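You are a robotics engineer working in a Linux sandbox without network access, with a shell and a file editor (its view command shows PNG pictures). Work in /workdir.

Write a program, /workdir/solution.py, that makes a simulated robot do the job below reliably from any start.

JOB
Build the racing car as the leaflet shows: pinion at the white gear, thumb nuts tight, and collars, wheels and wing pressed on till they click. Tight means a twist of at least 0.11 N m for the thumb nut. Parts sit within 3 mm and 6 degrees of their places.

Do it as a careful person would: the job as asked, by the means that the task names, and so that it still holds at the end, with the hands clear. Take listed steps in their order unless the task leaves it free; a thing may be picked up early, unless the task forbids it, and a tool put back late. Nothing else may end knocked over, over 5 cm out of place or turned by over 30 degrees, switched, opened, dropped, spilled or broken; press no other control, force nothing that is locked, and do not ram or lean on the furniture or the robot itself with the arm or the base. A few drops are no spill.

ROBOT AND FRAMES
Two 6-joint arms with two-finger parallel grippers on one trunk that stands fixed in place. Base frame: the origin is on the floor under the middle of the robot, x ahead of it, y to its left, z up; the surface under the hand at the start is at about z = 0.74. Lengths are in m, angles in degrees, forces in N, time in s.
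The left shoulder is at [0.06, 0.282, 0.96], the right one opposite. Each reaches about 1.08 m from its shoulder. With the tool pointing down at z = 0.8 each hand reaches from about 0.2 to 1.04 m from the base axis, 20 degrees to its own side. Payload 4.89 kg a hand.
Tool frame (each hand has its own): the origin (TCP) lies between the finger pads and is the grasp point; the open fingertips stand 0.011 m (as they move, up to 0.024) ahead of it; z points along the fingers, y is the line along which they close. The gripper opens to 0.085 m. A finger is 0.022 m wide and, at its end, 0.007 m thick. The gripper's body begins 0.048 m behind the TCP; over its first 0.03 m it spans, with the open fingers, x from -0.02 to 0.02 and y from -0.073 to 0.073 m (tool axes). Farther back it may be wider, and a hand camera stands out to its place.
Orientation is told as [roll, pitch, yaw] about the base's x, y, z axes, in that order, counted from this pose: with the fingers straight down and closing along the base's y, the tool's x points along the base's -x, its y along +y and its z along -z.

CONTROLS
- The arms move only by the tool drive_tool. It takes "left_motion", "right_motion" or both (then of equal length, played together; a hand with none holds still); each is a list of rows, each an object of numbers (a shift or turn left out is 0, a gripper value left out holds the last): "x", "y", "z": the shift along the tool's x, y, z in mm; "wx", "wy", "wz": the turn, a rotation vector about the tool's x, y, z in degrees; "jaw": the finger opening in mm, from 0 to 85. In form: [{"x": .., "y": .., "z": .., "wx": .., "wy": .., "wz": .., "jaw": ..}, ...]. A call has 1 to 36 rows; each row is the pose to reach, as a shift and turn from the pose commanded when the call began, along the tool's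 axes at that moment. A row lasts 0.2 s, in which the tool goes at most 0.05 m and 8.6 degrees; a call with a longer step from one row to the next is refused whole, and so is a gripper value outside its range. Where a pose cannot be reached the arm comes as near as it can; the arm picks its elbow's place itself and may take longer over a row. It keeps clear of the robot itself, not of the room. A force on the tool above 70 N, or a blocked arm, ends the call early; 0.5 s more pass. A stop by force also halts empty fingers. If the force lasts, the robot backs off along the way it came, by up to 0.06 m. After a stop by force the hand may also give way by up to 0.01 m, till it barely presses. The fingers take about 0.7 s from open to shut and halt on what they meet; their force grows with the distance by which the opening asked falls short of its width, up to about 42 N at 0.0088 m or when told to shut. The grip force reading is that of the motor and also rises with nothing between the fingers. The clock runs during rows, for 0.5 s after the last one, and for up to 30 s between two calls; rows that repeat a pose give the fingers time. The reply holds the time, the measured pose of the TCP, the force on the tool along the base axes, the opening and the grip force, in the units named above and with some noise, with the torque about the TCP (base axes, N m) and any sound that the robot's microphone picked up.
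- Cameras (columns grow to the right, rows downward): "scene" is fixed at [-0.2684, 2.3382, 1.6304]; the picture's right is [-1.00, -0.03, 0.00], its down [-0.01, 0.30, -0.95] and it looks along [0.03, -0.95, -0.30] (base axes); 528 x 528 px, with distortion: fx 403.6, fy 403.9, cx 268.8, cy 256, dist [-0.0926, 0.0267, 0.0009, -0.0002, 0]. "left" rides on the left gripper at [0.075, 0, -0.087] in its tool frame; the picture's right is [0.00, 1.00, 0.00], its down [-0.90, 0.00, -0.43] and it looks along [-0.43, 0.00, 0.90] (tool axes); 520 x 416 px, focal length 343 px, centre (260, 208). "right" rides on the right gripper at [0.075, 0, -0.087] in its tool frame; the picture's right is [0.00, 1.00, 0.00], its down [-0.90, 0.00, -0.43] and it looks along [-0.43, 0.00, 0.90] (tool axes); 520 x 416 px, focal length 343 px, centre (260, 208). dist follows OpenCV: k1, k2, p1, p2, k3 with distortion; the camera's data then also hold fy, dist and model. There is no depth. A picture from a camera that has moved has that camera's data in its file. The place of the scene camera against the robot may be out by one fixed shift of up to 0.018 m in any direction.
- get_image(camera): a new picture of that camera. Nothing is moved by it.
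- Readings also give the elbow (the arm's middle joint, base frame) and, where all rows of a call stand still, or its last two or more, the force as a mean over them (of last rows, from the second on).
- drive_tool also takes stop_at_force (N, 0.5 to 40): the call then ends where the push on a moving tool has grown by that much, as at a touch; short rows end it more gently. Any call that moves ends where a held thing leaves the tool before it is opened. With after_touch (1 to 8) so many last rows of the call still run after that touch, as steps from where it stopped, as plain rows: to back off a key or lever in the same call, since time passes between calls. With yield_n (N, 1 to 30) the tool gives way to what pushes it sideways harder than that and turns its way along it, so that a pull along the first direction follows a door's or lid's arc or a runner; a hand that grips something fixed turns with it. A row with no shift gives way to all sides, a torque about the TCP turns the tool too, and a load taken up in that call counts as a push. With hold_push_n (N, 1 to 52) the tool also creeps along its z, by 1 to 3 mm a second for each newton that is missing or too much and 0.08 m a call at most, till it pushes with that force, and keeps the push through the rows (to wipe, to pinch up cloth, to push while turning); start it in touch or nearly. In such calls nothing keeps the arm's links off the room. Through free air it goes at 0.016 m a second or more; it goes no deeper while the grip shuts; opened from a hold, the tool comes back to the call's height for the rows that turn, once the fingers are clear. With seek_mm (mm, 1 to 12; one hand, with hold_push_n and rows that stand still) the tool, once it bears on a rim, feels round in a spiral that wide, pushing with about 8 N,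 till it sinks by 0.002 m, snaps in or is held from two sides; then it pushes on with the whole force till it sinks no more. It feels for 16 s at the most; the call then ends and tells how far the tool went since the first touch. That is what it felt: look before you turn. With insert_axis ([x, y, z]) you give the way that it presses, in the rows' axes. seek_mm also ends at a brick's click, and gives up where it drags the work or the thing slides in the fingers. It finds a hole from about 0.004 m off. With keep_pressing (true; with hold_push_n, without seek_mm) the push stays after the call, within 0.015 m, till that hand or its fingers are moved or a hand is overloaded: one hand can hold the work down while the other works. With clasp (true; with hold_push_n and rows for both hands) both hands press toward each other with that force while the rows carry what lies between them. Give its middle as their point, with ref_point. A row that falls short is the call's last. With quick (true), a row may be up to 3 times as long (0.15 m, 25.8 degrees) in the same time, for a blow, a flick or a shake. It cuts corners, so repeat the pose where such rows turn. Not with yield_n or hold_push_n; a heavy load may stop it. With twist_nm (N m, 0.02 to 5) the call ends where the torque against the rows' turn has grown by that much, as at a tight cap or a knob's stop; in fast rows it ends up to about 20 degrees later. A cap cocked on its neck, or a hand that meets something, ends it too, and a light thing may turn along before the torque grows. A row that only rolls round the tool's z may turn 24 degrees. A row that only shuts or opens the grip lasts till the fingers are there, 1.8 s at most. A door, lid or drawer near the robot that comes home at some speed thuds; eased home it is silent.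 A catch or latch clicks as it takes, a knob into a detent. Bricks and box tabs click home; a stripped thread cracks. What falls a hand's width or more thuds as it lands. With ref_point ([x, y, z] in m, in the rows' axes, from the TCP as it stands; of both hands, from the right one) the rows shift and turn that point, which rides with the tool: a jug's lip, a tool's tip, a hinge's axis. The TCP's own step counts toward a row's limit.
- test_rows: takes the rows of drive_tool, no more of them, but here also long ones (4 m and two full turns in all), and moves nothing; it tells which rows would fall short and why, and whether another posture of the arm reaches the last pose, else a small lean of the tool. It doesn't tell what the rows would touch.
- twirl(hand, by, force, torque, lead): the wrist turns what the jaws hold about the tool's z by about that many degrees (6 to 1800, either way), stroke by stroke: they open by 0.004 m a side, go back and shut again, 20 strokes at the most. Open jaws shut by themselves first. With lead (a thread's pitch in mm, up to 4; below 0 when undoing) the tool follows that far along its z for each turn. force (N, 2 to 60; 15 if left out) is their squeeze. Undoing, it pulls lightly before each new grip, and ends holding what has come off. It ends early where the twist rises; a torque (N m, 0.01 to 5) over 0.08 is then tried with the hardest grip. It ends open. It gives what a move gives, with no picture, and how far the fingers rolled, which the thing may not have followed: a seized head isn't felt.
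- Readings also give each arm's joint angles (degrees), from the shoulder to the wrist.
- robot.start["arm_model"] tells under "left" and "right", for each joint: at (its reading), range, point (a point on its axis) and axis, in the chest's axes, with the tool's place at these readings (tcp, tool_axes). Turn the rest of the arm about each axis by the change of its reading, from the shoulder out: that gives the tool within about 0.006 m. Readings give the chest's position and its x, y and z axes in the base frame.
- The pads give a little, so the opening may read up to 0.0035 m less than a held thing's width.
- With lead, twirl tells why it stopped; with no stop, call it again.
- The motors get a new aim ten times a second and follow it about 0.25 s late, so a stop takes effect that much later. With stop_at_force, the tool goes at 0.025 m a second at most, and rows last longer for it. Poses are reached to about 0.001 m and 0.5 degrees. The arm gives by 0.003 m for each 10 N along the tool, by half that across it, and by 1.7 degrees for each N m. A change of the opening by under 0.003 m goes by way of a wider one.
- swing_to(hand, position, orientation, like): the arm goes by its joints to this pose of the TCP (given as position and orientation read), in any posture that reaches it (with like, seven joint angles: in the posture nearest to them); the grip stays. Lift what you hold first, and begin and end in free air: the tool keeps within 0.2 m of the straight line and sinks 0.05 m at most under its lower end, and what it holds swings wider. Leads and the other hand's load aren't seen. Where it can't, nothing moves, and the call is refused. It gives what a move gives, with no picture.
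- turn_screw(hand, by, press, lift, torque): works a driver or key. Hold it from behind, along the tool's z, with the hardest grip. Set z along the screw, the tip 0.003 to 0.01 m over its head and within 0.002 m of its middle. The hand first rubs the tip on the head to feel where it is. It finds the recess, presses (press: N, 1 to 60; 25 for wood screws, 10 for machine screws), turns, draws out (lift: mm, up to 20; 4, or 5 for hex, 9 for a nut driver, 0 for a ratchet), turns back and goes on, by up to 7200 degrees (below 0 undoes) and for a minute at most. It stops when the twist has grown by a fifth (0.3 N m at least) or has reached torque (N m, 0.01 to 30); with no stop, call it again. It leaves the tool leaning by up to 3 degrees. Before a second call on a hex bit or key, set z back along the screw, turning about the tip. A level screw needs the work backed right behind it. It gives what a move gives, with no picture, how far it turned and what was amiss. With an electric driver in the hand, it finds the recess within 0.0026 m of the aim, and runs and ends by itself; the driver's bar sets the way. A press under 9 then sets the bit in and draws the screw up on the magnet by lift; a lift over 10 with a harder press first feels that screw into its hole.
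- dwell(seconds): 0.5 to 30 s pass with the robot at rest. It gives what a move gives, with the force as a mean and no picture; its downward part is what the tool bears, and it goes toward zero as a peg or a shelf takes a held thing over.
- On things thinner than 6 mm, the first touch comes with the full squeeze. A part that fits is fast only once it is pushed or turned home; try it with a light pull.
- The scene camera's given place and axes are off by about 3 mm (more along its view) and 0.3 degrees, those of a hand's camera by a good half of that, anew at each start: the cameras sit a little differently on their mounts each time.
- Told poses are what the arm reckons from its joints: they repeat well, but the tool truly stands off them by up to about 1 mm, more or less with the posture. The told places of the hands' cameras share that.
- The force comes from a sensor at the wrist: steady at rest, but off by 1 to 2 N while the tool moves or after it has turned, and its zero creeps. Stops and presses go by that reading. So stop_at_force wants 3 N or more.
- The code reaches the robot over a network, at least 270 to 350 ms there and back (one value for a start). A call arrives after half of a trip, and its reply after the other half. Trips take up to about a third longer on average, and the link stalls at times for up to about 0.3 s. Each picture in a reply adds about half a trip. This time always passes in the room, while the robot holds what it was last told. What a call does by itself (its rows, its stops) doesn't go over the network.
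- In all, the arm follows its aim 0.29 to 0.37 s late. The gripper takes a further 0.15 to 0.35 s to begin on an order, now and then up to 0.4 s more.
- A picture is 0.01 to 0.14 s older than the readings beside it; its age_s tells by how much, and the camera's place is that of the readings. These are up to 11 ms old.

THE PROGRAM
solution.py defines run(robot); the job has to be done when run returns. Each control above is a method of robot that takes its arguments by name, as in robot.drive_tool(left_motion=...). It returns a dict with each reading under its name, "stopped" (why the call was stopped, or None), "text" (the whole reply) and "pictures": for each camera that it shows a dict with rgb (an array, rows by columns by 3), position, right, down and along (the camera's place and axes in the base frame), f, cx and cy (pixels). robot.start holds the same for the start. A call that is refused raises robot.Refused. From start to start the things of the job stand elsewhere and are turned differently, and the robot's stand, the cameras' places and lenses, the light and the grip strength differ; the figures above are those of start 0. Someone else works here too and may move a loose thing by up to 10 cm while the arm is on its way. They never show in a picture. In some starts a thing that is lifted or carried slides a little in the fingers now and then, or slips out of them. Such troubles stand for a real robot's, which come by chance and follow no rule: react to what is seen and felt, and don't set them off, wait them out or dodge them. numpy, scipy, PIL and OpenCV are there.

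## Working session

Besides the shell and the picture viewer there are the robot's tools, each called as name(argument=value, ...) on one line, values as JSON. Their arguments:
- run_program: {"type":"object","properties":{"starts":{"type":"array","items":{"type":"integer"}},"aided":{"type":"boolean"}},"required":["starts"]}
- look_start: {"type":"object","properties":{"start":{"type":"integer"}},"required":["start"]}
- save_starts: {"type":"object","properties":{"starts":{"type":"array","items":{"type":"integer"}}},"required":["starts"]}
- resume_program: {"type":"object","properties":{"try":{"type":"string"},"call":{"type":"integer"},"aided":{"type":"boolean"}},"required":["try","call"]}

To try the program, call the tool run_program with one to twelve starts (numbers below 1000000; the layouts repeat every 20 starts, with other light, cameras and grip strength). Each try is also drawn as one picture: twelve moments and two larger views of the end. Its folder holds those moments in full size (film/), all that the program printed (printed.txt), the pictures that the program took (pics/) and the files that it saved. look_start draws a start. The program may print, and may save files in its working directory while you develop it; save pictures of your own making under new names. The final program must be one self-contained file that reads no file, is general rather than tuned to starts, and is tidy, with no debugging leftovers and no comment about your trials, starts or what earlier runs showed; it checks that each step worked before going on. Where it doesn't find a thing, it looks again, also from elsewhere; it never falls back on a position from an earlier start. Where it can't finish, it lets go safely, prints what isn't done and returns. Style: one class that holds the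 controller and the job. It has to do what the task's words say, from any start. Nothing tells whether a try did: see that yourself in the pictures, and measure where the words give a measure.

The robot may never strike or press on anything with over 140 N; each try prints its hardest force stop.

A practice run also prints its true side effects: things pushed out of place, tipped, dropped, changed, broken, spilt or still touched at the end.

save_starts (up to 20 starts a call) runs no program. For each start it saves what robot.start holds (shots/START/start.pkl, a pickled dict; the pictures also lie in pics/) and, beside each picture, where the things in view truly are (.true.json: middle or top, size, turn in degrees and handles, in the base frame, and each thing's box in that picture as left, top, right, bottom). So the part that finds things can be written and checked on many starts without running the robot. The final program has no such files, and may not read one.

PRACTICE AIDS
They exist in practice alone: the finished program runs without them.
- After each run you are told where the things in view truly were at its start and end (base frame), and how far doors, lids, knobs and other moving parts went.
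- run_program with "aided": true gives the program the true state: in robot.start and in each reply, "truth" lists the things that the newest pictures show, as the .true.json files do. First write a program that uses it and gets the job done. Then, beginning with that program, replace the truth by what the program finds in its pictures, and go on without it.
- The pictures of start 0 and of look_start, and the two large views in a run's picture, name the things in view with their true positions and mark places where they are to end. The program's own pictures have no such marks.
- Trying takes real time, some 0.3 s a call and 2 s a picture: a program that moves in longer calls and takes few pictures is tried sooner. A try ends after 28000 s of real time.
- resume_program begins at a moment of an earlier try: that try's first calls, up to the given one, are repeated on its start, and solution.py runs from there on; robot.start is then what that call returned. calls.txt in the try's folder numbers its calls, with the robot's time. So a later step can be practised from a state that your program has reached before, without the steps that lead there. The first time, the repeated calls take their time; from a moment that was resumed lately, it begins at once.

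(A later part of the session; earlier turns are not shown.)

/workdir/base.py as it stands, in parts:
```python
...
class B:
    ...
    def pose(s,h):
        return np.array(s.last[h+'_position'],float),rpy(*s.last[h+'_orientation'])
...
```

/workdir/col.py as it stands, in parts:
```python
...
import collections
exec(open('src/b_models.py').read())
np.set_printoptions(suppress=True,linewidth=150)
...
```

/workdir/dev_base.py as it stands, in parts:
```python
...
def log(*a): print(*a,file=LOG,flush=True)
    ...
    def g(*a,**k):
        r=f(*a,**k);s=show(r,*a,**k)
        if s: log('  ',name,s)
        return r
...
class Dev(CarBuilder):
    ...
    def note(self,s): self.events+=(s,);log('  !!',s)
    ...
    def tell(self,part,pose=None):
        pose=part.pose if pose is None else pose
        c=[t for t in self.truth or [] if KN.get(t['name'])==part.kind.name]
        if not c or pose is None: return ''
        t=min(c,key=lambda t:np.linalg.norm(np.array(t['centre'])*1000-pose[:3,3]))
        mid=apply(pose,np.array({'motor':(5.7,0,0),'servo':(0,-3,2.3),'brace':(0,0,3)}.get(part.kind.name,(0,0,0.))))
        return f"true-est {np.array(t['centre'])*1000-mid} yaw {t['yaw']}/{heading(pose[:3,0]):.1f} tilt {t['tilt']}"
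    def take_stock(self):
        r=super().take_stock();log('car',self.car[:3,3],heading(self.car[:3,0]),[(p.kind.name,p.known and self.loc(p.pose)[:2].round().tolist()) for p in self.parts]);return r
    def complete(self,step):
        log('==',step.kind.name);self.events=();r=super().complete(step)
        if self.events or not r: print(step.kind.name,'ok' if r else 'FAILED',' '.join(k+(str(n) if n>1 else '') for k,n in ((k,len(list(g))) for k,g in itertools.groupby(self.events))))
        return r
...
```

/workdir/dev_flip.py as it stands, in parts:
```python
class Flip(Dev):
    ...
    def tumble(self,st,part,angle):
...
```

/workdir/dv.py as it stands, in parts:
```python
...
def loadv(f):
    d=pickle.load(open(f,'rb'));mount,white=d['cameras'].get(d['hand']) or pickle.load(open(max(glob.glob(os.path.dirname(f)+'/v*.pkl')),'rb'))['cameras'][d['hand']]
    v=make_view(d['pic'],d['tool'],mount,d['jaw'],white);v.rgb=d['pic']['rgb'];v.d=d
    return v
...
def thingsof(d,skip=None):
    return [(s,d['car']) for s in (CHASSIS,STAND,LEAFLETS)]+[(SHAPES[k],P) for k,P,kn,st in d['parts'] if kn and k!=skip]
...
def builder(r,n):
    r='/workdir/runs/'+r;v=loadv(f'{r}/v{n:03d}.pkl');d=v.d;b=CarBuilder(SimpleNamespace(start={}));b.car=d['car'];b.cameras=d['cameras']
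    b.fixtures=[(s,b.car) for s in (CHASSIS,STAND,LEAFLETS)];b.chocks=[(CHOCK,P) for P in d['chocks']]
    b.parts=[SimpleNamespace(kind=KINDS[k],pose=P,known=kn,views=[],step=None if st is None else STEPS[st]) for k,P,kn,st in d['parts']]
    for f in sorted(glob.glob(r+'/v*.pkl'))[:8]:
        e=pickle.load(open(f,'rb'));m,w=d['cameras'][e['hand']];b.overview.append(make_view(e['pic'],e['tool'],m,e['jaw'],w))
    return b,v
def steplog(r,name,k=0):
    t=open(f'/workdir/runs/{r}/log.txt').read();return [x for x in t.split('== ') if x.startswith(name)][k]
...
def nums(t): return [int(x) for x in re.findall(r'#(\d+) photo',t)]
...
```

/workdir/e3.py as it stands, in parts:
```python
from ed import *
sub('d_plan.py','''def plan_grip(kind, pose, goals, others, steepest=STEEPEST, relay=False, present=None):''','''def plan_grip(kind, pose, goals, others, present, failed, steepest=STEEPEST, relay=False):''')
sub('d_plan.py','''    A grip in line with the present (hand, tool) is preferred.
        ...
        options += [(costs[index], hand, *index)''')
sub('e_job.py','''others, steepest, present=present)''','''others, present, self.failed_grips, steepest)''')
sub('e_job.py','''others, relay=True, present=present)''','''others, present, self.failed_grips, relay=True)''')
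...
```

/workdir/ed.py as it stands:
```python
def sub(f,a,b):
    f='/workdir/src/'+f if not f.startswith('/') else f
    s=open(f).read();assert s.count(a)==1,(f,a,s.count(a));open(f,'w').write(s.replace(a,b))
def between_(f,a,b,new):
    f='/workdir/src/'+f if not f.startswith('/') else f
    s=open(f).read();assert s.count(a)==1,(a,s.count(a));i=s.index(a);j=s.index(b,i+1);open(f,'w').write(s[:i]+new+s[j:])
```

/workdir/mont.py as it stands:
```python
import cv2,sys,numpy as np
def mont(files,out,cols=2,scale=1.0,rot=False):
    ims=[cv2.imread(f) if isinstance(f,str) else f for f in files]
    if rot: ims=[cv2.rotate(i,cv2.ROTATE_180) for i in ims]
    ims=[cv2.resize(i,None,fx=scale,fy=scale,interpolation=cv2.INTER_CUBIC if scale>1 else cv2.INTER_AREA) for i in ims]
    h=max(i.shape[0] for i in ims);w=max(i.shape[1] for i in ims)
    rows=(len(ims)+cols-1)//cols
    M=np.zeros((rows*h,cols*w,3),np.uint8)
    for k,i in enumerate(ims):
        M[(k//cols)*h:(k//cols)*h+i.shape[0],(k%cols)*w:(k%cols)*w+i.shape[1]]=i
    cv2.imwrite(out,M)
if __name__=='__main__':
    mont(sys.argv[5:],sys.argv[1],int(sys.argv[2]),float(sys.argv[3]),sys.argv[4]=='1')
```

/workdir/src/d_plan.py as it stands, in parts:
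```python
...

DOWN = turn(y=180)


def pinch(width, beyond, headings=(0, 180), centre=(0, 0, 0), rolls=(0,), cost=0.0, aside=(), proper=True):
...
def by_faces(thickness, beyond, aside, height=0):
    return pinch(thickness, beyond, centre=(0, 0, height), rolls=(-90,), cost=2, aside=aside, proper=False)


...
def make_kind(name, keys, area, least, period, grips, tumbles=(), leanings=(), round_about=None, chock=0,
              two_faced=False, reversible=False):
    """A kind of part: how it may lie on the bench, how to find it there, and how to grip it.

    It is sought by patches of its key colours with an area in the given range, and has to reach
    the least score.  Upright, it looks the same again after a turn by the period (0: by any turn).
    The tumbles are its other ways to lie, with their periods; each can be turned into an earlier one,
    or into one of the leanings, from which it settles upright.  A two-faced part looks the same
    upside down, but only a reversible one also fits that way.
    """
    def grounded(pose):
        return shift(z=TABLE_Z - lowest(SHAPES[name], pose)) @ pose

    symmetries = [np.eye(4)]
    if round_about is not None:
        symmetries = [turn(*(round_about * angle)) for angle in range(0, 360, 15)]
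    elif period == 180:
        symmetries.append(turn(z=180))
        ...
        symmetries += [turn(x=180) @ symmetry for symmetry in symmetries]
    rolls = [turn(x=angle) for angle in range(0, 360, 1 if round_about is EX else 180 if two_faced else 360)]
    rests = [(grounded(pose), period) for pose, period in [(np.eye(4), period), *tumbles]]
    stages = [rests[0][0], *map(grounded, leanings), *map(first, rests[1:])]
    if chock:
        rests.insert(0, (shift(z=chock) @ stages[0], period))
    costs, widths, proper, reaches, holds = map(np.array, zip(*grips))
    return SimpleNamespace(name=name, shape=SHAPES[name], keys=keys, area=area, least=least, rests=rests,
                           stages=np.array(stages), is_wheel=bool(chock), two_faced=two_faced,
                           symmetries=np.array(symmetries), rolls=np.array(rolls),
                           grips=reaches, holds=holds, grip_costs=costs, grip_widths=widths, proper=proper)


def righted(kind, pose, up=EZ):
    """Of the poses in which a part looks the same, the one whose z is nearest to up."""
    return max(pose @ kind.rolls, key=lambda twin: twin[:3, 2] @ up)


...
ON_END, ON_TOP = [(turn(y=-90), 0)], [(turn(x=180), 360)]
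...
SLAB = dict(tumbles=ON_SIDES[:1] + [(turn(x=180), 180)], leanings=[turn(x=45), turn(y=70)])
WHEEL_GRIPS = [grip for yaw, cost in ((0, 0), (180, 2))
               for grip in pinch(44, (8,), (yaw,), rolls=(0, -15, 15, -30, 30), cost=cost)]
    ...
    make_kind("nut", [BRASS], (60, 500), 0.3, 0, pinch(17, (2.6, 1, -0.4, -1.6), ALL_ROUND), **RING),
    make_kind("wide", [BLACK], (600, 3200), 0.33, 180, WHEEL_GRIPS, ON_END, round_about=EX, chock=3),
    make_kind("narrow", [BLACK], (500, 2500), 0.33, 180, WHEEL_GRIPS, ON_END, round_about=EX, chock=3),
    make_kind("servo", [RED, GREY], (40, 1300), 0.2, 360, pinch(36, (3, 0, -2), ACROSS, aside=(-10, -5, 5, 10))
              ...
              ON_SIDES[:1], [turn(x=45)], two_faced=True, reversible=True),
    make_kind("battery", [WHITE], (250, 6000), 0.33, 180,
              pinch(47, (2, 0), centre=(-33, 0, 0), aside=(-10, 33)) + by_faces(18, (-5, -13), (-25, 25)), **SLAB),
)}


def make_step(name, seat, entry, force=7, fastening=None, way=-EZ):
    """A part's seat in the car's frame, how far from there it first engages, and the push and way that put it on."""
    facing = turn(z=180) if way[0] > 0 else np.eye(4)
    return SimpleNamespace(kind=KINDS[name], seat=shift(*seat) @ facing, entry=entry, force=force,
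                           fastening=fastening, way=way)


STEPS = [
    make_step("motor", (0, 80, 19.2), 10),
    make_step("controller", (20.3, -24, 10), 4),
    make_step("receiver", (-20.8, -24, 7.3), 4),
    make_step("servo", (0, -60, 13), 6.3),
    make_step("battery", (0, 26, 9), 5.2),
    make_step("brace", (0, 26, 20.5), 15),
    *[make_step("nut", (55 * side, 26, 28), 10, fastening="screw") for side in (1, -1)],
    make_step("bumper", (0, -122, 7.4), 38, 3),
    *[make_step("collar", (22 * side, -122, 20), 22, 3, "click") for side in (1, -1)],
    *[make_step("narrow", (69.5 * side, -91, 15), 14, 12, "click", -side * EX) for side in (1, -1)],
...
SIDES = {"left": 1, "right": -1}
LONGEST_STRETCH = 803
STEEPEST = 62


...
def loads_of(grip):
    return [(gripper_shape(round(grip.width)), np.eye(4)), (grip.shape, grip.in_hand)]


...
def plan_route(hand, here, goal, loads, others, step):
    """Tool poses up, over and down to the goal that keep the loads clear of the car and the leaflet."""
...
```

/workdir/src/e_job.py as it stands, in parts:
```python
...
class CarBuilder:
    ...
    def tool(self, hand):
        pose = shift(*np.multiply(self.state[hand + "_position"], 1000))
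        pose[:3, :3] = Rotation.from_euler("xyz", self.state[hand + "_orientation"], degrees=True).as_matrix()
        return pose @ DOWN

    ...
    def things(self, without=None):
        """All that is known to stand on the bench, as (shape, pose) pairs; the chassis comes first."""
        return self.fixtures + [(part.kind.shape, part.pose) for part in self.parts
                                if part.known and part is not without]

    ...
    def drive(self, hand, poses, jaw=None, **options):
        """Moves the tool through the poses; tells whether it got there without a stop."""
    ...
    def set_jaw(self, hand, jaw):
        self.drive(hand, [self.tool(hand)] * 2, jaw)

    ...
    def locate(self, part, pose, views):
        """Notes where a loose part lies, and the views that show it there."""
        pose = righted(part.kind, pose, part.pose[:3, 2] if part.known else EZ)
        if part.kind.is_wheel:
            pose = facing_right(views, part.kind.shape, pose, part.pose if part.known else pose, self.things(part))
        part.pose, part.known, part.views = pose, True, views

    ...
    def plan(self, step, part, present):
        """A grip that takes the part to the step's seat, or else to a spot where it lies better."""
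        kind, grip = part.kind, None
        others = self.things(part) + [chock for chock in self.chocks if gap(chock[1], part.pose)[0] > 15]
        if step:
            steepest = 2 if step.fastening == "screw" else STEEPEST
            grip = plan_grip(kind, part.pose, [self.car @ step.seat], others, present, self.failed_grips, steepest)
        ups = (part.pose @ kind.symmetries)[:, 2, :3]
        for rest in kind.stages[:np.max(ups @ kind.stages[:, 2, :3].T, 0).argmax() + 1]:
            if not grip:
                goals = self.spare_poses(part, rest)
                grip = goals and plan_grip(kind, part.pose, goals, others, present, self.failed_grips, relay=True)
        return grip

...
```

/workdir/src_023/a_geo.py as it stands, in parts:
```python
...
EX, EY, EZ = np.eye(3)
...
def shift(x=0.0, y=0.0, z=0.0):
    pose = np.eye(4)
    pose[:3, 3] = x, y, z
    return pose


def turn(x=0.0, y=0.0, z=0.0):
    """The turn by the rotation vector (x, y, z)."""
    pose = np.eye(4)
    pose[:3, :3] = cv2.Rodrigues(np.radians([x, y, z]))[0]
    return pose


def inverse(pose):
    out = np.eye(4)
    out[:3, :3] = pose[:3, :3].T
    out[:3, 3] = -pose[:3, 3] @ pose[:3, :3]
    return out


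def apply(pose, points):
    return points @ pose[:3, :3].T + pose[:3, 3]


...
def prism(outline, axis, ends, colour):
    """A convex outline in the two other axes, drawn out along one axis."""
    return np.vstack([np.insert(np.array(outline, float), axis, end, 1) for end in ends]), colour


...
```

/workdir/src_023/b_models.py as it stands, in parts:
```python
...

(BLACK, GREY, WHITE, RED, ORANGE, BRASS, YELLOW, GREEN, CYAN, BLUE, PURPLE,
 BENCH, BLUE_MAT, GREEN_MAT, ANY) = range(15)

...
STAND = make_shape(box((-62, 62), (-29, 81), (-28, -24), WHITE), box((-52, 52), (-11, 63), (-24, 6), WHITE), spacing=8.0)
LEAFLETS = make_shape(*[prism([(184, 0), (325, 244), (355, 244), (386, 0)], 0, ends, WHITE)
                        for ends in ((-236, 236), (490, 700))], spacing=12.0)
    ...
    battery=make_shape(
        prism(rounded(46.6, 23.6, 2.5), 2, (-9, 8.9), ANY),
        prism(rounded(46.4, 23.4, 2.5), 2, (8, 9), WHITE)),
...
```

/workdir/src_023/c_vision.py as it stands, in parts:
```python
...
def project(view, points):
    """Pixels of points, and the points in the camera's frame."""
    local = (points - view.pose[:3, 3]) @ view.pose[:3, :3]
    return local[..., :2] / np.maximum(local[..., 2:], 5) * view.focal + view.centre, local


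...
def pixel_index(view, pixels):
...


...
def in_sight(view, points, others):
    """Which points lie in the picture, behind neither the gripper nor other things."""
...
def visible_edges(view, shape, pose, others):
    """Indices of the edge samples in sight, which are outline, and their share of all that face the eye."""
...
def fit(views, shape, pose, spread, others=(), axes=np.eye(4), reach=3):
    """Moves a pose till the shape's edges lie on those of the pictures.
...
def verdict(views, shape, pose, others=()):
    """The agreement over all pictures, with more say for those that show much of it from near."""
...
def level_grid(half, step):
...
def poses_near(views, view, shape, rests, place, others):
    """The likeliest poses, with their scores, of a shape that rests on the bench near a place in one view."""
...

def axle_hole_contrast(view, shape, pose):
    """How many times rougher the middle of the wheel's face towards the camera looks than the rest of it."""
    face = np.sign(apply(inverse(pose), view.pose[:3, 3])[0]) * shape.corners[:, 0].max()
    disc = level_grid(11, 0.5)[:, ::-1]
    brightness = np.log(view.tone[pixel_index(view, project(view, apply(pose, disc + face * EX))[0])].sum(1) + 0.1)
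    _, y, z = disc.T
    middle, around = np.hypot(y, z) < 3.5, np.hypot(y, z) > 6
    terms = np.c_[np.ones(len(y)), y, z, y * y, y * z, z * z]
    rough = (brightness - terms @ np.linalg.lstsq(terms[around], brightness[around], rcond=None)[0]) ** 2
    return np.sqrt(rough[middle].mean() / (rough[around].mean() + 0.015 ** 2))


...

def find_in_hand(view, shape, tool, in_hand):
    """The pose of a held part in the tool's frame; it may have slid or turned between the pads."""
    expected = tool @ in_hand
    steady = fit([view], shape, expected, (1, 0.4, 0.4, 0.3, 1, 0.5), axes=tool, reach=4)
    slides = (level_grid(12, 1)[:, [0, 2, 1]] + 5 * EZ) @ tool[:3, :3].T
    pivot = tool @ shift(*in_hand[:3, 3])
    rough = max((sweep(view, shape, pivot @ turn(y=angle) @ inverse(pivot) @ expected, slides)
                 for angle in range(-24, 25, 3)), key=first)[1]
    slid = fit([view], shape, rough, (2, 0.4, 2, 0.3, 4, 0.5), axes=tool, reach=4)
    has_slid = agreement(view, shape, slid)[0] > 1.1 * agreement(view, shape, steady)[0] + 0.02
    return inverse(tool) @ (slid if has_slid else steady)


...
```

```bash
cd /workdir && cat > t27.py <<'EOF'
from dv import *
out={0:[],180:[]}
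for r in sorted(glob.glob('runs/02[135]_*')):
    for f in sorted(glob.glob(r+'/v*.pkl'))[:24]:
        d=pickle.load(open(f,'rb'))
        c=[t for t in d['truth'] if t['name']=='flat battery']
        if not c or c[0]['tilt'] not in (0,180) or c[0]['centre'][2]>.752: continue
        v=loadv(f);pose=shift(*np.array(c[0]['centre'])*1000)@turn(z=c[0]['yaw'])
        eye=apply(inverse(pose),v.pose[:3,3]);face=apply(pose,level_grid(15,1)+9*EZ)
        if eye[2]>.35*np.linalg.norm(eye) and in_sight(v,face,thingsof(d,'battery') if d['car'] is not None else []).all():
            out[c[0]['tilt']].append((v.tints[...,2][pixel_index(v,project(v,face)[0])].std(),np.linalg.norm(eye),f))
for k,a in out.items():
    a.sort();print(k,len(a),np.percentile([x[0] for x in a],[0,2,10,50,90,100]).round(3).tolist())
    print([(round(float(s),3),int(e),f[5:]) for s,e,f in (a[:6] if k==0 else a[-4:])])
EOF
timeout 550 python t27.py
```

```text
0 118 [0.103, 0.112, 0.128, 0.204, 0.466, 0.659]
[(0.103, 609, '025_start190/v015.pkl'), (0.106, 402, '023_start185/v013.pkl'), (0.11, 430, '025_start193/v017.pkl'), (0.118, 407, '023_start187/v100.pkl'), (0.118, 520, '023_start182/v017.pkl'), (0.118, 405, '021_start175/v017.pkl')]
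180 8 [0.003, 0.003, 0.004, 0.006, 0.028, 0.031]
[(0.007, 313, '025_start193/v051.pkl'), (0.01, 348, '025_start189/v051.pkl'), (0.027, 348, '025_start193/v057.pkl'), (0.031, 175, '025_start193/v059.pkl')]
```

```bash
cd /workdir && cat ed.py && cat > e4.py <<'EOF'
from ed import *
between_('c_vision.py','def axle_hole_contrast','def find_in_hand','''def has_axle_hole(view, face):
    """Whether the middle of a wheel's face looks much rougher than the rest of it."""
    disc = level_grid(11, 0.5)[:, ::-1]
    brightness = np.log(view.tone[pixel_index(view, project(view, apply(face, disc))[0])].sum(1) + 0.1)
    _, y, z = disc.T
    middle, around = np.hypot(y, z) < 3.5, np.hypot(y, z) > 6
    terms = np.c_[np.ones(len(y)), y, z, y * y, y * z, z * z]
    rough = (brightness - terms @ np.linalg.lstsq(terms[around], brightness[around], rcond=None)[0]) ** 2
    return np.sqrt(rough[middle].mean() / (rough[around].mean() + 0.015 ** 2)) > 2.8


def has_print(view, face):
    return view.tints[pixel_index(view, project(view, apply(face, level_grid(15, 1)))[0])][:, 2].std() > 0.06


def facing_right(views, kind, pose, expected, others):
    """The pose, turned over if the views show the part's mark on the other one of two like faces."""
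    normal, has_mark = kind.mark
    votes = 0.1 * normal @ pose[:3, :3].T @ expected[:3, :3] @ normal
    for view in views:
        eye = apply(inverse(pose), view.pose[:3, 3])
        side, reach = np.sign(eye @ normal), np.linalg.norm(eye)
        if abs(eye @ normal) - 15 > 0.25 * reach and visible_edges(view, kind.shape, pose, others)[2] > 0.8:
            face = pose @ shift(*(side * normal * np.max(kind.shape.corners @ normal)))
            votes += (side if has_mark(view, face) else -side) * 300 / reach
    return pose if votes > 0 else pose @ turn(y=180)


''')
sub('e_job.py','''        pose = righted(part.kind, pose, part.pose[:3, 2] if part.known else EZ)
        if part.kind.is_wheel:
            pose = facing_right(views, part.kind.shape, pose, part.pose if part.known else pose, self.things(part))
''','''        if part.kind.mark:
            pose = facing_right(views, part.kind, pose, part.pose if part.known else pose, self.things(part))
        pose = righted(part.kind, pose, part.pose[:3, 2] if part.known else EZ)
''')
sub('d_plan.py','''              two_faced=False, reversible=False):''','''              mark=None, two_faced=False, reversible=False):''')
sub('d_plan.py','''or into one of the leanings, from which it settles upright.  A two-faced part looks the same
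    upside down, but only a reversible one also fits that way.
''','''or into one of the leanings, from which it settles upright.  A mark, given as (normal, test), tells
    one face from the opposite one.  A two-faced part looks the same upside down, but only a reversible
    one also fits that way.
''')
sub('d_plan.py','is_wheel=bool(chock), two_faced','is_wheel=bool(chock), mark=mark, two_faced')
sub('d_plan.py','''WHEEL_GRIPS = [''','''WHEEL = dict(tumbles=ON_END, round_about=EX, chock=3, mark=(-EX, has_axle_hole))
WHEEL_GRIPS = [''')
sub('d_plan.py','(600, 3200), 0.33, 180, WHEEL_GRIPS, ON_END, round_about=EX, chock=3)','(600, 3200), 0.33, 180, WHEEL_GRIPS, **WHEEL)')
sub('d_plan.py','(500, 2500), 0.33, 180, WHEEL_GRIPS, ON_END, round_about=EX, chock=3)','(500, 2500), 0.33, 180, WHEEL_GRIPS, **WHEEL)')
sub('d_plan.py','''by_faces(18, (-5, -13), (-25, 25)), **SLAB),''','''by_faces(18, (-5, -13), (-25, 25)),
              mark=(EZ, has_print), **SLAB),''')
sub('d_plan.py','''def make_step(name, seat, entry, force=7, fastening=None, way=-EZ):
    """A part's seat in the car's frame, how far from there it first engages, and the push and way that put it on."""''','''def make_step(name, seat, entry, force=7, fastening=None, way=-EZ, steepest=STEEPEST):
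    """A part's seat in the car's frame, how far from there it first engages, and how it is put on."""''')
sub('d_plan.py','fastening=fastening, way=way)','fastening=fastening, way=way, steepest=steepest)')
sub('d_plan.py','10, fastening="screw")','10, fastening="screw", steepest=2)')
sub('d_plan.py','22, 3, "click")','22, 3, "click", steepest=25)')
sub('d_plan.py','''LONGEST_STRETCH = 803
STEEPEST = 62
''','''LONGEST_STRETCH = 803
''')
sub('d_plan.py','''DOWN = turn(y=180)
''','''DOWN = turn(y=180)
STEEPEST = 62
''')
sub('e_job.py','''            steepest = 2 if step.fastening == "screw" else STEEPEST
''','')
sub('e_job.py','self.failed_grips, steepest)','self.failed_grips, step.steepest)')
sub('b_models.py','prism([(184, 0), (325, 244), (355, 244), (386, 0)]','prism([(176, -28), (184, 0), (325, 244), (355, 244), (390, -28)]')
sub('b_models.py','(BLACK, GREY, WHITE, RED,','(BLACK, GREY, WHITE, SHADED_WHITE, RED,')
sub('b_models.py','(-9, 8.9), ANY)','(-9, 8.9), SHADED_WHITE)')
sub('c_vision.py','''# WHITE
''','''# WHITE
    (0.00, 0.03, -1.0, 1.8, 0.11, -1.2, 1.0),    # SHADED_WHITE
''')
EOF
python e4.py && ./mk.sh && grep -n 'def find_in_hand' -B3 src/c_vision.py; cat t24.py; grep -h 'grip ' runs/02[13]_*/log.txt | awk '$6==14{print $8}' | sort -n | uniq -c
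```

```text
def sub(f,a,b):
    f='/workdir/src/'+f if not f.startswith('/') else f
    s=open(f).read();assert s.count(a)==1,(f,a,s.count(a));open(f,'w').write(s.replace(a,b))
def between_(f,a,b,new):
    f='/workdir/src/'+f if not f.startswith('/') else f
    s=open(f).read();assert s.count(a)==1,(a,s.count(a));i=s.index(a);j=s.index(b,i+1);open(f,'w').write(s[:i]+new+s[j:])
426-    return pose if votes > 0 else pose @ turn(y=180)
427-
428-
429:def find_in_hand(view, shape, tool, in_hand):
from dv import *
for pat in sys.argv[1:]:
  for r in sorted(glob.glob(f'runs/{pat}')):
    run=r[5:];b,v=builder(run,nums(steplog(run,'motor'))[0]);b.survey=lambda o:None;b.fixtures=[];b.parts=[]
    t=time.process_time();b.take_stock();tp=tparts(int(run.split('start')[1]));out=[]
    for p in b.parts:
        if not p.known: out.append('MISSING '+p.kind.name);continue
        d,T=min(((np.linalg.norm((T-p.pose)[:2,3]),T) for k,T in tp if k==p.kind.name),key=first)
        if d>4 or (p.kind.name in('motor','servo','receiver','wing','wide','narrow') and T[:3,0]@p.pose[:3,0]<.95): out.append((p.kind.name,round(d),round(float(T[:3,0]@p.pose[:3,0]),1)))
    # what else would a search accept
    extra=[]
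    for name in ('nut','collar','narrow'):
        k=KINDS[name];extra+=[(name,round(float(s),2),apply(inverse(b.car),P[:3,3]).round().tolist()) for s,P in find_parts(b.overview,k,k.rests,b.things(),b.near_car)][:1]
    print(run,out,extra,round(time.process_time()-t),flush=True)
     41 0
```

```bash
cd /workdir && sed -i "s/for name in ('nut','collar','narrow')/for name in ('battery',)/; s/p.kind.name in('motor','servo','receiver','wing','wide','narrow') and T\[:3,0\]@p.pose\[:3,0\]<.95)/p.kind.name in('motor','servo','receiver','wing') and T[:3,0]@p.pose[:3,0]<.95 or p.pose[2,2]<.9)/" t24.py && (timeout 570 python t24.py '023_*' '025_*' > a.txt 2>&1 & timeout 570 python t24.py '021_*' '018_start14[17]' '018_start15[12]' > b.txt 2>&1; wait); cat a.txt b.txt
```

```text
Traceback (most recent call last):
  File "/workdir/t24.py", line 1, in <module>
    from dv import *
  File "/workdir/dv.py", line 4, in <module>
    for f in sorted(glob.glob('/workdir/src/[a-y]_*.py')): exec(compile(open(f).read(),f,'exec'))
                                                           ~~~~^^^^^^^^^^^^^^^^^^^^^^^^^^^^^^^^^^
  File "/workdir/src/b_models.py", line 3, in <module>
    (BLACK, GREY, WHITE, SHADED_WHITE, RED, ORANGE, BRASS, YELLOW, GREEN, CYAN, BLUE, PURPLE,
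    ^^^^^^^^^^^^^^^^^^^^^^^^^^^^^^^^^^^^^^^^^^^^^^^^^^^^^^^^^^^^^^^^^^^^^^^^^^^^^^^^^^^^^^^^^
ValueError: not enough values to unpack (expected 16, got 15)
Traceback (most recent call last):
  File "/workdir/t24.py", line 1, in <module>
    from dv import *
  File "/workdir/dv.py", line 4, in <module>
    for f in sorted(glob.glob('/workdir/src/[a-y]_*.py')): exec(compile(open(f).read(),f,'exec'))
                                                           ~~~~^^^^^^^^^^^^^^^^^^^^^^^^^^^^^^^^^^
  File "/workdir/src/b_models.py", line 3, in <module>
    (BLACK, GREY, WHITE, SHADED_WHITE, RED, ORANGE, BRASS, YELLOW, GREEN, CYAN, BLUE, PURPLE,
    ^^^^^^^^^^^^^^^^^^^^^^^^^^^^^^^^^^^^^^^^^^^^^^^^^^^^^^^^^^^^^^^^^^^^^^^^^^^^^^^^^^^^^^^^^
ValueError: not enough values to unpack (expected 16, got 15)
```

```bash
cd /workdir && sed -i 's/ANY) = range(15)/ANY) = range(16)/' src/b_models.py && ./mk.sh && (timeout 570 python t24.py '023_*' '025_*' > a.txt 2>&1 & timeout 570 python t24.py '021_*' '018_start14[17]' '018_start15[12]' > b.txt 2>&1; wait); cat a.txt b.txt
```

```text
023_start174 [] [] 17
023_start176 [] [] 17
023_start177 [] [] 16
023_start180 [] [] 15
023_start181 [] [] 19
023_start182 [] [] 21
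023_start183 [] [] 18
023_start184 [('motor', 4, 1.0)] [] 14
023_start185 [] [] 15
023_start187 [] [] 17
025_start188 [] [] 19
025_start189 [] [] 15
025_start190 [] [] 19
025_start191 [] [('battery', 0.36, [140.0, 169.0, -5.0])] 18
025_start192 [] [] 16
025_start193 [] [] 18
021_start154 [] [] 14
021_start163 [] [] 16
021_start164 [] [] 15
021_start165 [] [] 16
021_start168 [] [] 17
021_start169 [] [] 19
021_start170 [] [] 19
021_start173 [] [] 17
021_start175 [] [] 14
021_start178 [] [] 15
018_start141 [] [('battery', 0.34, [375.0, 378.0, -4.0])] 16
018_start147 [] [] 15
018_start151 [] [('battery', 0.35, [-173.0, 167.0, -4.0])] 18
018_start152 [] [] 22
```

```bash
cd /workdir && cat > t28.py <<'EOF'
from dv import *
a=[]
for r in sorted(glob.glob('runs/02[13]_*')+glob.glob('runs/018_*')):
    run=r[5:];ns=nums(steplog(run,'battery'));b,v=builder(run,ns[0]);p=b.parts[4];o=b.things(p);sh=p.kind.shape
    b0,_=builder(run,nums(steplog(run,'motor'))[0]);s0=verdict(b.overview,sh,p.pose,b0.things(b0.parts[4]))
    s1=max(poses_near([v],v,sh,[(shift(*-p.pose[:2,3])@p.pose,360)],p.pose[:3,3],o),key=first)[0]
    w=loadv(f'{r}/v{ns[-1]:03d}.pkl');s2=verdict([w],sh,fit([w],sh,b.car@STEPS[4].seat,(2,2,1,3,3,3),o,reach=5),o)
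    a.append((s0,s1,s2))
print(np.sort(a,0).T)
EOF
timeout 570 python t28.py
```

```text
[[0.47 0.53 0.54 0.57 0.61 0.61 0.62 0.63 0.64 0.64 0.64 0.65 0.66 0.67 0.67 0.67 0.67 0.68 0.68 0.68 0.69 0.7  0.71 0.72 0.72 0.75 0.76 0.77 0.78 0.82]
 [0.49 0.55 0.66 0.73 0.75 0.77 0.78 0.78 0.79 0.79 0.79 0.8  0.8  0.8  0.81 0.81 0.83 0.84 0.84 0.84 0.85 0.86 0.86 0.87 0.87 0.88 0.88 0.88 0.9  0.9 ]
 [0.69 0.69 0.7  0.71 0.71 0.71 0.73 0.74 0.75 0.75 0.76 0.76 0.76 0.77 0.78 0.78 0.78 0.8  0.81 0.81 0.81 0.81 0.81 0.82 0.82 0.83 0.83 0.83 0.84 0.85]]
```

```bash
cd /workdir && python - <<'EOF'
from ed import *
sub('d_plan.py','(250, 6000), 0.33,','(250, 6000), 0.39,')
EOF
cat > dev_c3.py <<'EOF'

class Clumsy(Flip):
    def call(self,c,**a):
        if self.state['time_s']>1300: raise RuntimeError('cap')
        super().call(c,**a)
    def mount(self,step,part,fussy):
        if getattr(part,'dropped',False) or step.kind.name in('motor','battery'): return super().mount(step,part,fussy)
        part.dropped=True;g=self.grip;h=g.hand
        goal=shift(z=10)@shift(*(-(step.entry+8)*(self.car[:3,:3]@step.way)))@self.car@step.seat@inverse(g.in_hand)
        path=plan_route(h,self.tool(h),goal,loads_of(g),self.things(),24)
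        self.drive(h,path[:int(self.rng.integers(1,len(path)))+1])
        self.set_jaw(h,g.width+10);self.set_jaw(h,0);self.note('thrown')
        return False
    def build(self):
        self.take_stock();self.rng=np.random.default_rng(int(self.car[0,3]*100))
        for i in (0,1,2,3): self.complete(STEPS[i])
        log('== tumble');self.tumble(STEPS[4],self.parts[4],float(self.rng.choice([75,88])))
        print('tumbled',self.tell(self.parts[4])[-8:]);self.complete(STEPS[4]);print(self.tell(self.parts[4])[-8:])
def run(robot):
    try: Clumsy(robot).build()
    except Exception: print(traceback.format_exc()[-500:])
EOF
./mk.sh dev_base.py dev_flip.py dev_c3.py
```

```text
(no output)
```

run_program(starts=[188,190,192,194,195,196,198,199], aided=true)

```text
start 188: the program ran to its end; ended at 577 s after 232 calls; force stops 0; side effects: none; picture: runs/026_start188/film.png
truly, at the start (base frame, m): electric motor middle [0.729, 0.317, 0.758], turned -70.0 degrees; steering servo middle [0.919, 0.303, 0.755], turned 165.0 degrees; radio receiver middle [0.743, 0.112, 0.747], turned 27.0 degrees; speed controller middle [1.005, -0.326, 0.75], turned 0.0 degrees; flat battery middle [0.511, -0.196, 0.749], turned -50.0 degrees; battery brace middle [0.774, -0.348, 0.746], turned -179.0 degrees; foam bumper middle [0.647, 0.102, 0.748], turned -4.0 degrees; rear wing middle [0.835, 0.187, 0.753], turned -64.0 degrees; thumb nut middle [0.865, -0.204, 0.745], turned -123.0 degrees; post collar middle [0.625, 0.261, 0.744], turned -46.0 degrees; narrow foam wheel middle [0.546, 0.069, 0.765], turned 146.0 degrees; wide foam wheel middle [0.799, 0.084, 0.765], turned -177.0 degrees; thumb nut middle [0.91, -0.403, 0.745], turned 47.0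 degrees; post collar middle [0.593, -0.226, 0.744], turned -148.0 degrees; narrow foam wheel middle [0.623, -0.151, 0.765], turned -20.0 degrees; wide foam wheel middle [0.848, -0.15, 0.765], turned 5.0 degrees
truly, at the end (base frame, m): electric motor middle [0.805, -0.045, 0.787], turned -90.0 degrees; steering servo middle [0.663, -0.04, 0.783], turned -90.0 degrees; radio receiver middle [0.701, -0.019, 0.775], turned -90.0 degrees; speed controller middle [0.702, -0.06, 0.778], turned -91.0 degrees; flat battery middle [0.751, -0.04, 0.777], turned 90.0 degrees; battery brace middle [0.774, -0.348, 0.746], turned -179.0 degrees; foam bumper middle [0.647, 0.102, 0.748], turned -4.0 degrees; rear wing middle [0.835, 0.187, 0.753], turned -64.0 degrees; narrow foam wheel middle [0.546, 0.069, 0.765], turned 146.0 degrees; wide foam wheel middle [0.799, 0.084, 0.765], turned -177.0 degrees; post collar middle [0.593, -0.226, 0.744], turned -148.0 degrees; narrow foam wheel middle [0.623, -0.151, 0.765], turned -20.0 degrees; racing car chassis middle [0.726, -0.04, 0.792], turned -90.0 degrees; chock middle [0.799, 0.084, 0.744], turned -87.0 degrees; chock middle [0.74, 0.165, 0.744], turned -90.0 degrees; chock middle [0.623, -0.151, 0.744], turned -110.0 degrees
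controller ok relay thrown search
receiver ok thrown search relay
servo ok thrown search
tumbled  tilt 90
battery ok relay
0 tilt 0

start 190: the program ran to its end; ended at 875 s after 339 calls; force stops 0; side effects: none; picture: runs/026_start190/film.png
truly, at the start (base frame, m): electric motor middle [0.607, 0.329, 0.758], turned -77.0 degrees; steering servo middle [0.449, 0.106, 0.755], turned 167.0 degrees; speed controller middle [0.354, -0.198, 0.75], turned 143.0 degrees; flat battery middle [0.816, -0.418, 0.749], turned 101.0 degrees; battery brace middle [0.65, -0.402, 0.746], turned 54.0 degrees; foam bumper middle [0.751, 0.293, 0.748], turned 156.0 degrees; rear wing middle [0.722, 0.175, 0.753], turned -100.0 degrees; thumb nut middle [0.567, -0.221, 0.745], turned 58.0 degrees; narrow foam wheel middle [0.599, 0.071, 0.765], turned 157.0 degrees; wide foam wheel middle [0.678, 0.067, 0.765], turned 159.0 degrees; thumb nut middle [0.753, -0.224, 0.745], turned -87.0 degrees; post collar middle [0.503, -0.348, 0.744], turned 66.0 degrees; narrow foam wheel middle [0.512, -0.203, 0.765], turned -4.0 degrees; wide foam wheel middle [0.584, -0.165, 0.765], turned -21.0 degrees; chock middle [0.512, -0.203, 0.744], turned -94.0 degrees; chock middle [0.584, -0.165, 0.744], turned -111.0 degrees
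truly, at the end (base frame, m): electric motor middle [0.706, -0.045, 0.787], turned -90.0 degrees; steering servo middle [0.562, -0.039, 0.783], turned -90.0 degrees; radio receiver middle [0.601, -0.018, 0.775], turned -92.0 degrees; speed controller middle [0.601, -0.059, 0.778], turned 90.0 degrees; flat battery middle [0.441, -0.125, 0.749], turned -180.0 degrees; battery brace middle [0.65, -0.402, 0.746], turned 54.0 degrees; foam bumper middle [0.751, 0.293, 0.748], turned 156.0 degrees; rear wing middle [0.722, 0.175, 0.753], turned -100.0 degrees; thumb nut middle [0.567, -0.221, 0.745], turned 58.0 degrees; narrow foam wheel middle [0.599, 0.071, 0.765], turned 157.0 degrees; wide foam wheel middle [0.678, 0.067, 0.765], turned 159.0 degrees; thumb nut middle [0.753, -0.224, 0.745], turned -87.0 degrees; post collar middle [0.503, -0.348, 0.744], turned 66.0 degrees; narrow foam wheel middle [0.512, -0.203, 0.765], turned -4.0 degrees; wide foam wheel middle [0.584, -0.165, 0.765], turned -21.0 degrees; chock middle [0.512, -0.203, 0.744], turned -94.0 degrees
controller ok thrown search
receiver ok thrown search
servo ok thrown search
tumbled tilt 180
battery FAILED relay12

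start 192: the program ran to its end; ended at 744 s after 293 calls; force stops 0; side effects: none; picture: runs/026_start192/film.png
truly, at the start (base frame, m): electric motor middle [0.68, 0.148, 0.758], turned -78.0 degrees; steering servo middle [0.857, 0.371, 0.755], turned 97.0 degrees; radio receiver middle [0.79, 0.3, 0.747], turned -13.0 degrees; speed controller middle [0.636, -0.253, 0.75], turned 72.0 degrees; flat battery middle [0.563, -0.025, 0.749], turned -91.0 degrees; battery brace middle [0.739, -0.162, 0.746], turned 92.0 degrees; foam bumper middle [0.506, 0.225, 0.748], turned 148.0 degrees; rear wing middle [0.863, 0.269, 0.753], turned -94.0 degrees; thumb nut middle [0.796, -0.199, 0.745], turned 38.0 degrees; post collar middle [0.612, 0.243, 0.744], turned -158.0 degrees; narrow foam wheel middle [0.67, 0.266, 0.765], turned -179.0 degrees; wide foam wheel middle [0.769, 0.122, 0.765], turned 148.0 degrees; thumb nut middle [0.877, -0.332, 0.745], turned -6.0 degrees; post collar middle [0.673, -0.393, 0.744], turned -15.0 degrees; narrow foam wheel middle [0.647, -0.102, 0.765], turned 13.0 degrees; wide foam wheel middle [0.828, -0.143, 0.765], turned 20.0 degrees
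truly, at the end (base frame, m): electric motor middle [0.806, 0.005, 0.787], turned -90.0 degrees; steering servo middle [0.663, 0.011, 0.783], turned -90.0 degrees; radio receiver middle [0.702, 0.031, 0.775], turned -91.0 degrees; speed controller middle [0.702, -0.009, 0.778], turned 90.0 degrees; flat battery middle [0.752, 0.011, 0.777], turned 90.0 degrees; battery brace middle [0.739, -0.162, 0.746], turned 92.0 degrees; foam bumper middle [0.506, 0.225, 0.748], turned 148.0 degrees; rear wing middle [0.863, 0.269, 0.753], turned -94.0 degrees; thumb nut middle [0.796, -0.199, 0.745], turned 38.0 degrees; narrow foam wheel middle [0.67, 0.266, 0.765], turned -179.0 degrees; wide foam wheel middle [0.771, 0.12, 0.765], turned 146.0 degrees; post collar middle [0.673, -0.393, 0.744], turned -15.0 degrees; narrow foam wheel middle [0.694, -0.069, 0.765], turned 66.0 degrees; wide foam wheel middle [0.828, -0.143, 0.765], turned 20.0 degrees; racing car chassis middle [0.726, 0.01, 0.792], turned -90.0 degrees; chock middle [0.771, 0.121, 0.744], turned -124.0 degrees
controller ok thrown search
receiver ok thrown search
servo ok thrown search relay pick-failed relay pick-failed relay pick-failed relay pick-failed relay2
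tumbled tilt 180
battery ok relay2 search
0 tilt 0

start 194: the program ran to its end; ended at 1013 s after 395 calls; force stops 0; side effects: none; picture: runs/026_start194/film.png
truly, at the start (base frame, m): electric motor middle [0.443, 0.054, 0.758], turned 163.0 degrees; steering servo middle [0.671, 0.323, 0.755], turned 77.0 degrees; radio receiver middle [0.869, 0.259, 0.747], turned -142.0 degrees; speed controller middle [0.632, -0.155, 0.75], turned 65.0 degrees; flat battery middle [0.644, -0.24, 0.749], turned -84.0 degrees; battery brace middle [0.562, -0.425, 0.746], turned 88.0 degrees; foam bumper middle [0.601, 0.343, 0.748], turned -103.0 degrees; rear wing middle [0.758, 0.226, 0.753], turned -95.0 degrees; thumb nut middle [0.734, -0.297, 0.745], turned 101.0 degrees; post collar middle [0.587, 0.213, 0.744], turned 53.0 degrees; narrow foam wheel middle [0.442, 0.12, 0.765], turned 146.0 degrees; wide foam wheel middle [0.741, 0.067, 0.765], turned 178.0 degrees; thumb nut middle [0.848, -0.357, 0.745], turned -174.0 degrees; narrow foam wheel middle [0.501, -0.254, 0.765], turned -17.0 degrees; wide foam wheel middle [0.724, -0.209, 0.765], turned 11.0 degrees; chock middle [0.64, 0.165, 0.744], turned -90.0 degrees
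truly, at the end (base frame, m): electric motor middle [0.706, -0.044, 0.787], turned -90.0 degrees; steering servo middle [0.563, -0.04, 0.783], turned -90.0 degrees; radio receiver middle [0.601, -0.019, 0.775], turned -90.0 degrees; speed controller middle [0.602, -0.06, 0.778], turned 90.0 degrees; flat battery middle [0.389, -0.25, 0.749], turned -45.0 degrees; battery brace middle [0.562, -0.425, 0.746], turned 88.0 degrees; foam bumper middle [0.601, 0.343, 0.748], turned -103.0 degrees; rear wing middle [0.758, 0.226, 0.753], turned -95.0 degrees; thumb nut middle [0.734, -0.297, 0.745], turned 101.0 degrees; narrow foam wheel middle [0.442, 0.12, 0.765], turned 146.0 degrees; wide foam wheel middle [0.741, 0.067, 0.765], turned 178.0 degrees; post collar middle [0.501, -0.206, 0.744], turned -99.0 degrees; narrow foam wheel middle [0.577, -0.35, 0.765], turned -51.0 degrees; wide foam wheel middle [0.724, -0.209, 0.765], turned 11.0 degrees; chock middle [0.487, -0.256, 0.744], turned -131.0 degrees; racing car chassis middle [0.626, -0.04, 0.792], turned -90.0 degrees
controller ok thrown search relay DROP pick-failed gone search gone search gone search relay
receiver ok thrown search relay2
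servo ok thrown search
tumbled tilt 167
battery FAILED relay2 pick-failed relay pick-failed relay pick-failed relay pick-failed relay pick-failed relay pick-failed relay pick-failed relay pick-failed relay pick-failed gone search relay
tilt 180

start 195: the program ran to its end; ended at 738 s after 315 calls; force stops 0; side effects: none; picture: runs/026_start195/film.png
truly, at the start (base frame, m): electric motor middle [0.423, 0.168, 0.758], turned 176.0 degrees; steering servo middle [0.967, 0.409, 0.755], turned 75.0 degrees; radio receiver middle [0.57, 0.256, 0.747], turned 79.0 degrees; speed controller middle [0.524, 0.056, 0.75], turned 97.0 degrees; flat battery middle [0.463, -0.033, 0.749], turned 13.0 degrees; battery brace middle [0.892, -0.244, 0.746], turned -2.0 degrees; foam bumper middle [0.613, 0.123, 0.748], turned -120.0 degrees; rear wing middle [0.811, 0.3, 0.753], turned -98.0 degrees; thumb nut middle [0.744, -0.22, 0.745], turned 98.0 degrees; post collar middle [0.494, 0.222, 0.744], turned 68.0 degrees; narrow foam wheel middle [0.626, 0.261, 0.765], turned 176.0 degrees; wide foam wheel middle [0.799, 0.199, 0.765], turned -164.0 degrees; thumb nut middle [0.86, -0.11, 0.745], turned -106.0 degrees; post collar middle [0.679, -0.096, 0.744], turned -110.0 degrees; narrow foam wheel middle [0.641, -0.167, 0.765], turned 32.0 degrees; wide foam wheel middle [0.781, -0.127, 0.765], turned 28.0 degrees
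truly, at the end (base frame, m): electric motor middle [0.806, 0.055, 0.787], turned -91.0 degrees; steering servo middle [0.663, 0.06, 0.783], turned -90.0 degrees; radio receiver middle [0.702, 0.081, 0.775], turned -90.0 degrees; speed controller middle [0.702, 0.04, 0.778], turned 90.0 degrees; flat battery middle [0.408, 0.181, 0.749], turned 135.0 degrees; battery brace middle [0.892, -0.244, 0.746], turned -2.0 degrees; foam bumper middle [0.613, 0.123, 0.748], turned -120.0 degrees; rear wing middle [0.791, 0.301, 0.753], turned -106.0 degrees; thumb nut middle [0.744, -0.22, 0.745], turned 98.0 degrees; post collar middle [0.494, 0.222, 0.744], turned 68.0 degrees; narrow foam wheel middle [0.626, 0.261, 0.765], turned 176.0 degrees; wide foam wheel middle [0.799, 0.199, 0.765], turned -164.0 degrees; post collar middle [0.679, -0.096, 0.744], turned -110.0 degrees; narrow foam wheel middle [0.641, -0.167, 0.765], turned 32.0 degrees; wide foam wheel middle [0.781, -0.127, 0.765], turned 28.0 degrees; chock middle [0.626, 0.261, 0.744], turned -94.0 degrees
controller ok thrown search regrip
receiver ok thrown search
servo ok thrown search relay2
tumbled tilt 180
battery FAILED relay2 pick-failed relay pick-failed gone search-failed
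tilt 180

start 196: the program ran to its end; ended at 665 s after 252 calls; force stops 0; side effects: none; picture: runs/026_start196/film.png
truly, at the start (base frame, m): electric motor middle [0.714, 0.227, 0.758], turned -137.0 degrees; steering servo middle [0.618, 0.29, 0.755], turned 66.0 degrees; radio receiver middle [0.577, 0.046, 0.747], turned -69.0 degrees; speed controller middle [0.488, -0.28, 0.75], turned -9.0 degrees; flat battery middle [0.482, -0.091, 0.749], turned -146.0 degrees; battery brace middle [0.46, -0.416, 0.746], turned 160.0 degrees; foam bumper middle [0.464, 0.063, 0.748], turned -97.0 degrees; rear wing middle [0.773, 0.12, 0.753], turned -90.0 degrees; thumb nut middle [0.803, -0.359, 0.745], turned -91.0 degrees; post collar middle [0.511, 0.102, 0.744], turned 38.0 degrees; narrow foam wheel middle [0.577, 0.171, 0.765], turned 166.0 degrees; wide foam wheel middle [0.703, 0.106, 0.765], turned 152.0 degrees; thumb nut middle [0.75, -0.467, 0.745], turned -49.0 degrees; post collar middle [0.543, -0.325, 0.744], turned -119.0 degrees; narrow foam wheel middle [0.564, -0.255, 0.765], turned -7.0 degrees; wide foam wheel middle [0.68, -0.269, 0.765], turned -23.0 degrees
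truly, at the end (base frame, m): electric motor middle [0.707, -0.095, 0.787], turned -90.0 degrees; steering servo middle [0.564, -0.09, 0.783], turned -90.0 degrees; radio receiver middle [0.603, -0.069, 0.775], turned -90.0 degrees; speed controller middle [0.603, -0.11, 0.778], turned -90.0 degrees; flat battery middle [0.652, -0.09, 0.777], turned -90.0 degrees; battery brace middle [0.46, -0.416, 0.746], turned 160.0 degrees; foam bumper middle [0.464, 0.063, 0.748], turned -97.0 degrees; rear wing middle [0.773, 0.12, 0.753], turned -90.0 degrees; narrow foam wheel middle [0.574, 0.179, 0.765], turned 170.0 degrees; narrow foam wheel middle [0.564, -0.255, 0.765], turned -7.0 degrees; wide foam wheel middle [0.68, -0.269, 0.765], turned -23.0 degrees; racing car chassis middle [0.626, -0.09, 0.792], turned -90.0 degrees; chock middle [0.64, 0.115, 0.744], turned -90.0 degrees; racing car leaflet middle [0.897, -0.09, 0.873], turned -90.0 degrees; chock middle [0.68, -0.269, 0.744], turned -113.0 degrees; chock middle [0.564, -0.255, 0.744], turned -97.0 degrees
motor ok DROP search
controller ok thrown search
receiver ok thrown search
servo ok thrown search relay
tumbled  tilt 94
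battery ok relay search
1 tilt 0

start 198: the program ran to its end; ended at 612 s after 227 calls; force stops 0; side effects: none; picture: runs/026_start198/film.png
truly, at the start (base frame, m): electric motor middle [0.574, 0.231, 0.758], turned -133.0 degrees; steering servo middle [0.652, 0.235, 0.755], turned 66.0 degrees; radio receiver middle [0.833, 0.261, 0.747], turned 132.0 degrees; speed controller middle [0.743, -0.147, 0.75], turned 144.0 degrees; flat battery middle [0.65, -0.352, 0.749], turned -58.0 degrees; battery brace middle [0.501, -0.23, 0.746], turned -116.0 degrees; foam bumper middle [0.743, 0.283, 0.748], turned -39.0 degrees; rear wing middle [0.801, 0.133, 0.753], turned -76.0 degrees; thumb nut middle [0.858, -0.395, 0.745], turned 7.0 degrees; narrow foam wheel middle [0.529, 0.066, 0.765], turned 174.0 degrees; wide foam wheel middle [0.636, 0.081, 0.765], turned -149.0 degrees; thumb nut middle [0.879, -0.298, 0.745], turned 166.0 degrees; narrow foam wheel middle [0.632, -0.2, 0.765], turned -7.0 degrees; wide foam wheel middle [0.751, -0.262, 0.765], turned 7.0 degrees; chock middle [0.751, -0.262, 0.744], turned -83.0 degrees; chock middle [0.632, -0.2, 0.744], turned -97.0 degrees
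truly, at the end (base frame, m): electric motor middle [0.757, -0.045, 0.787], turned -90.0 degrees; steering servo middle [0.614, -0.039, 0.783], turned -90.0 degrees; radio receiver middle [0.653, -0.018, 0.775], turned -90.0 degrees; speed controller middle [0.653, -0.059, 0.778], turned 89.0 degrees; flat battery middle [0.702, -0.04, 0.777], turned -90.0 degrees; battery brace middle [0.501, -0.23, 0.746], turned -116.0 degrees; foam bumper middle [0.743, 0.283, 0.748], turned -39.0 degrees; rear wing middle [0.801, 0.133, 0.753], turned -76.0 degrees; narrow foam wheel middle [0.529, 0.066, 0.765], turned 174.0 degrees; wide foam wheel middle [0.636, 0.081, 0.765], turned -149.0 degrees; narrow foam wheel middle [0.632, -0.2, 0.765], turned -7.0 degrees; wide foam wheel middle [0.751, -0.262, 0.765], turned 7.0 degrees; racing car chassis middle [0.676, -0.039, 0.792], turned -90.0 degrees; chock middle [0.636, 0.081, 0.744], turned -59.0 degrees; chock middle [0.69, 0.165, 0.744], turned -90.0 degrees; chock middle [0.529, 0.066, 0.744], turned -96.0 degrees
motor ok gone search
controller ok thrown search
receiver ok thrown search
servo ok thrown search regrip
tumbled tilt 180
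battery ok relay search
0 tilt 0

start 199: the program ran to its end; ended at 710 s after 294 calls; force stops 0; side effects: none; picture: runs/026_start199/film.png
truly, at the start (base frame, m): electric motor middle [0.481, 0.391, 0.758], turned 33.0 degrees; steering servo middle [0.47, 0.216, 0.755], turned 23.0 degrees; radio receiver middle [0.711, 0.171, 0.747], turned 53.0 degrees; speed controller middle [0.534, -0.095, 0.75], turned 51.0 degrees; flat battery middle [0.509, 0.063, 0.749], turned 51.0 degrees; battery brace middle [0.689, -0.051, 0.746], turned -177.0 degrees; foam bumper middle [0.582, 0.428, 0.748], turned -62.0 degrees; rear wing middle [0.804, 0.22, 0.753], turned -91.0 degrees; thumb nut middle [0.849, -0.24, 0.745], turned 169.0 degrees; narrow foam wheel middle [0.571, 0.272, 0.765], turned 159.0 degrees; wide foam wheel middle [0.752, 0.318, 0.765], turned 177.0 degrees; thumb nut middle [0.938, -0.205, 0.745], turned -71.0 degrees; post collar middle [0.597, -0.173, 0.744], turned -160.0 degrees; narrow foam wheel middle [0.661, -0.142, 0.765], turned -18.0 degrees; wide foam wheel middle [0.781, -0.139, 0.765], turned -27.0 degrees; chock middle [0.752, 0.318, 0.744], turned -93.0 degrees
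truly, at the end (base frame, m): electric motor middle [0.755, 0.054, 0.787], turned -90.0 degrees; steering servo middle [0.612, 0.06, 0.783], turned -90.0 degrees; radio receiver middle [0.651, 0.082, 0.775], turned -90.0 degrees; speed controller middle [0.651, 0.04, 0.778], turned 90.0 degrees; flat battery middle [0.701, 0.06, 0.777], turned -90.0 degrees; battery brace middle [0.689, -0.051, 0.746], turned -177.0 degrees; foam bumper middle [0.582, 0.428, 0.748], turned -62.0 degrees; rear wing middle [0.804, 0.22, 0.753], turned -91.0 degrees; thumb nut middle [0.849, -0.24, 0.745], turned 169.0 degrees; narrow foam wheel middle [0.571, 0.272, 0.765], turned 159.0 degrees; wide foam wheel middle [0.752, 0.318, 0.765], turned 177.0 degrees; post collar middle [0.597, -0.173, 0.744], turned -160.0 degrees; narrow foam wheel middle [0.661, -0.142, 0.765], turned -18.0 degrees; wide foam wheel middle [0.781, -0.139, 0.765], turned -27.0 degrees; racing car chassis middle [0.675, 0.06, 0.792], turned -90.0 degrees; chock middle [0.69, 0.265, 0.744], turned -90.0 degrees
controller ok thrown search
receiver FAILED thrown search relay pick-failed relay pick-failed relay pick-failed relay pick-failed relay pick-failed relay pick-failed relay pick-failed relay pick-failed relay pick-failed relay pick-failed relay pick-failed
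servo ok thrown search regrip
tumbled 0 tilt 0
0 tilt 0
```

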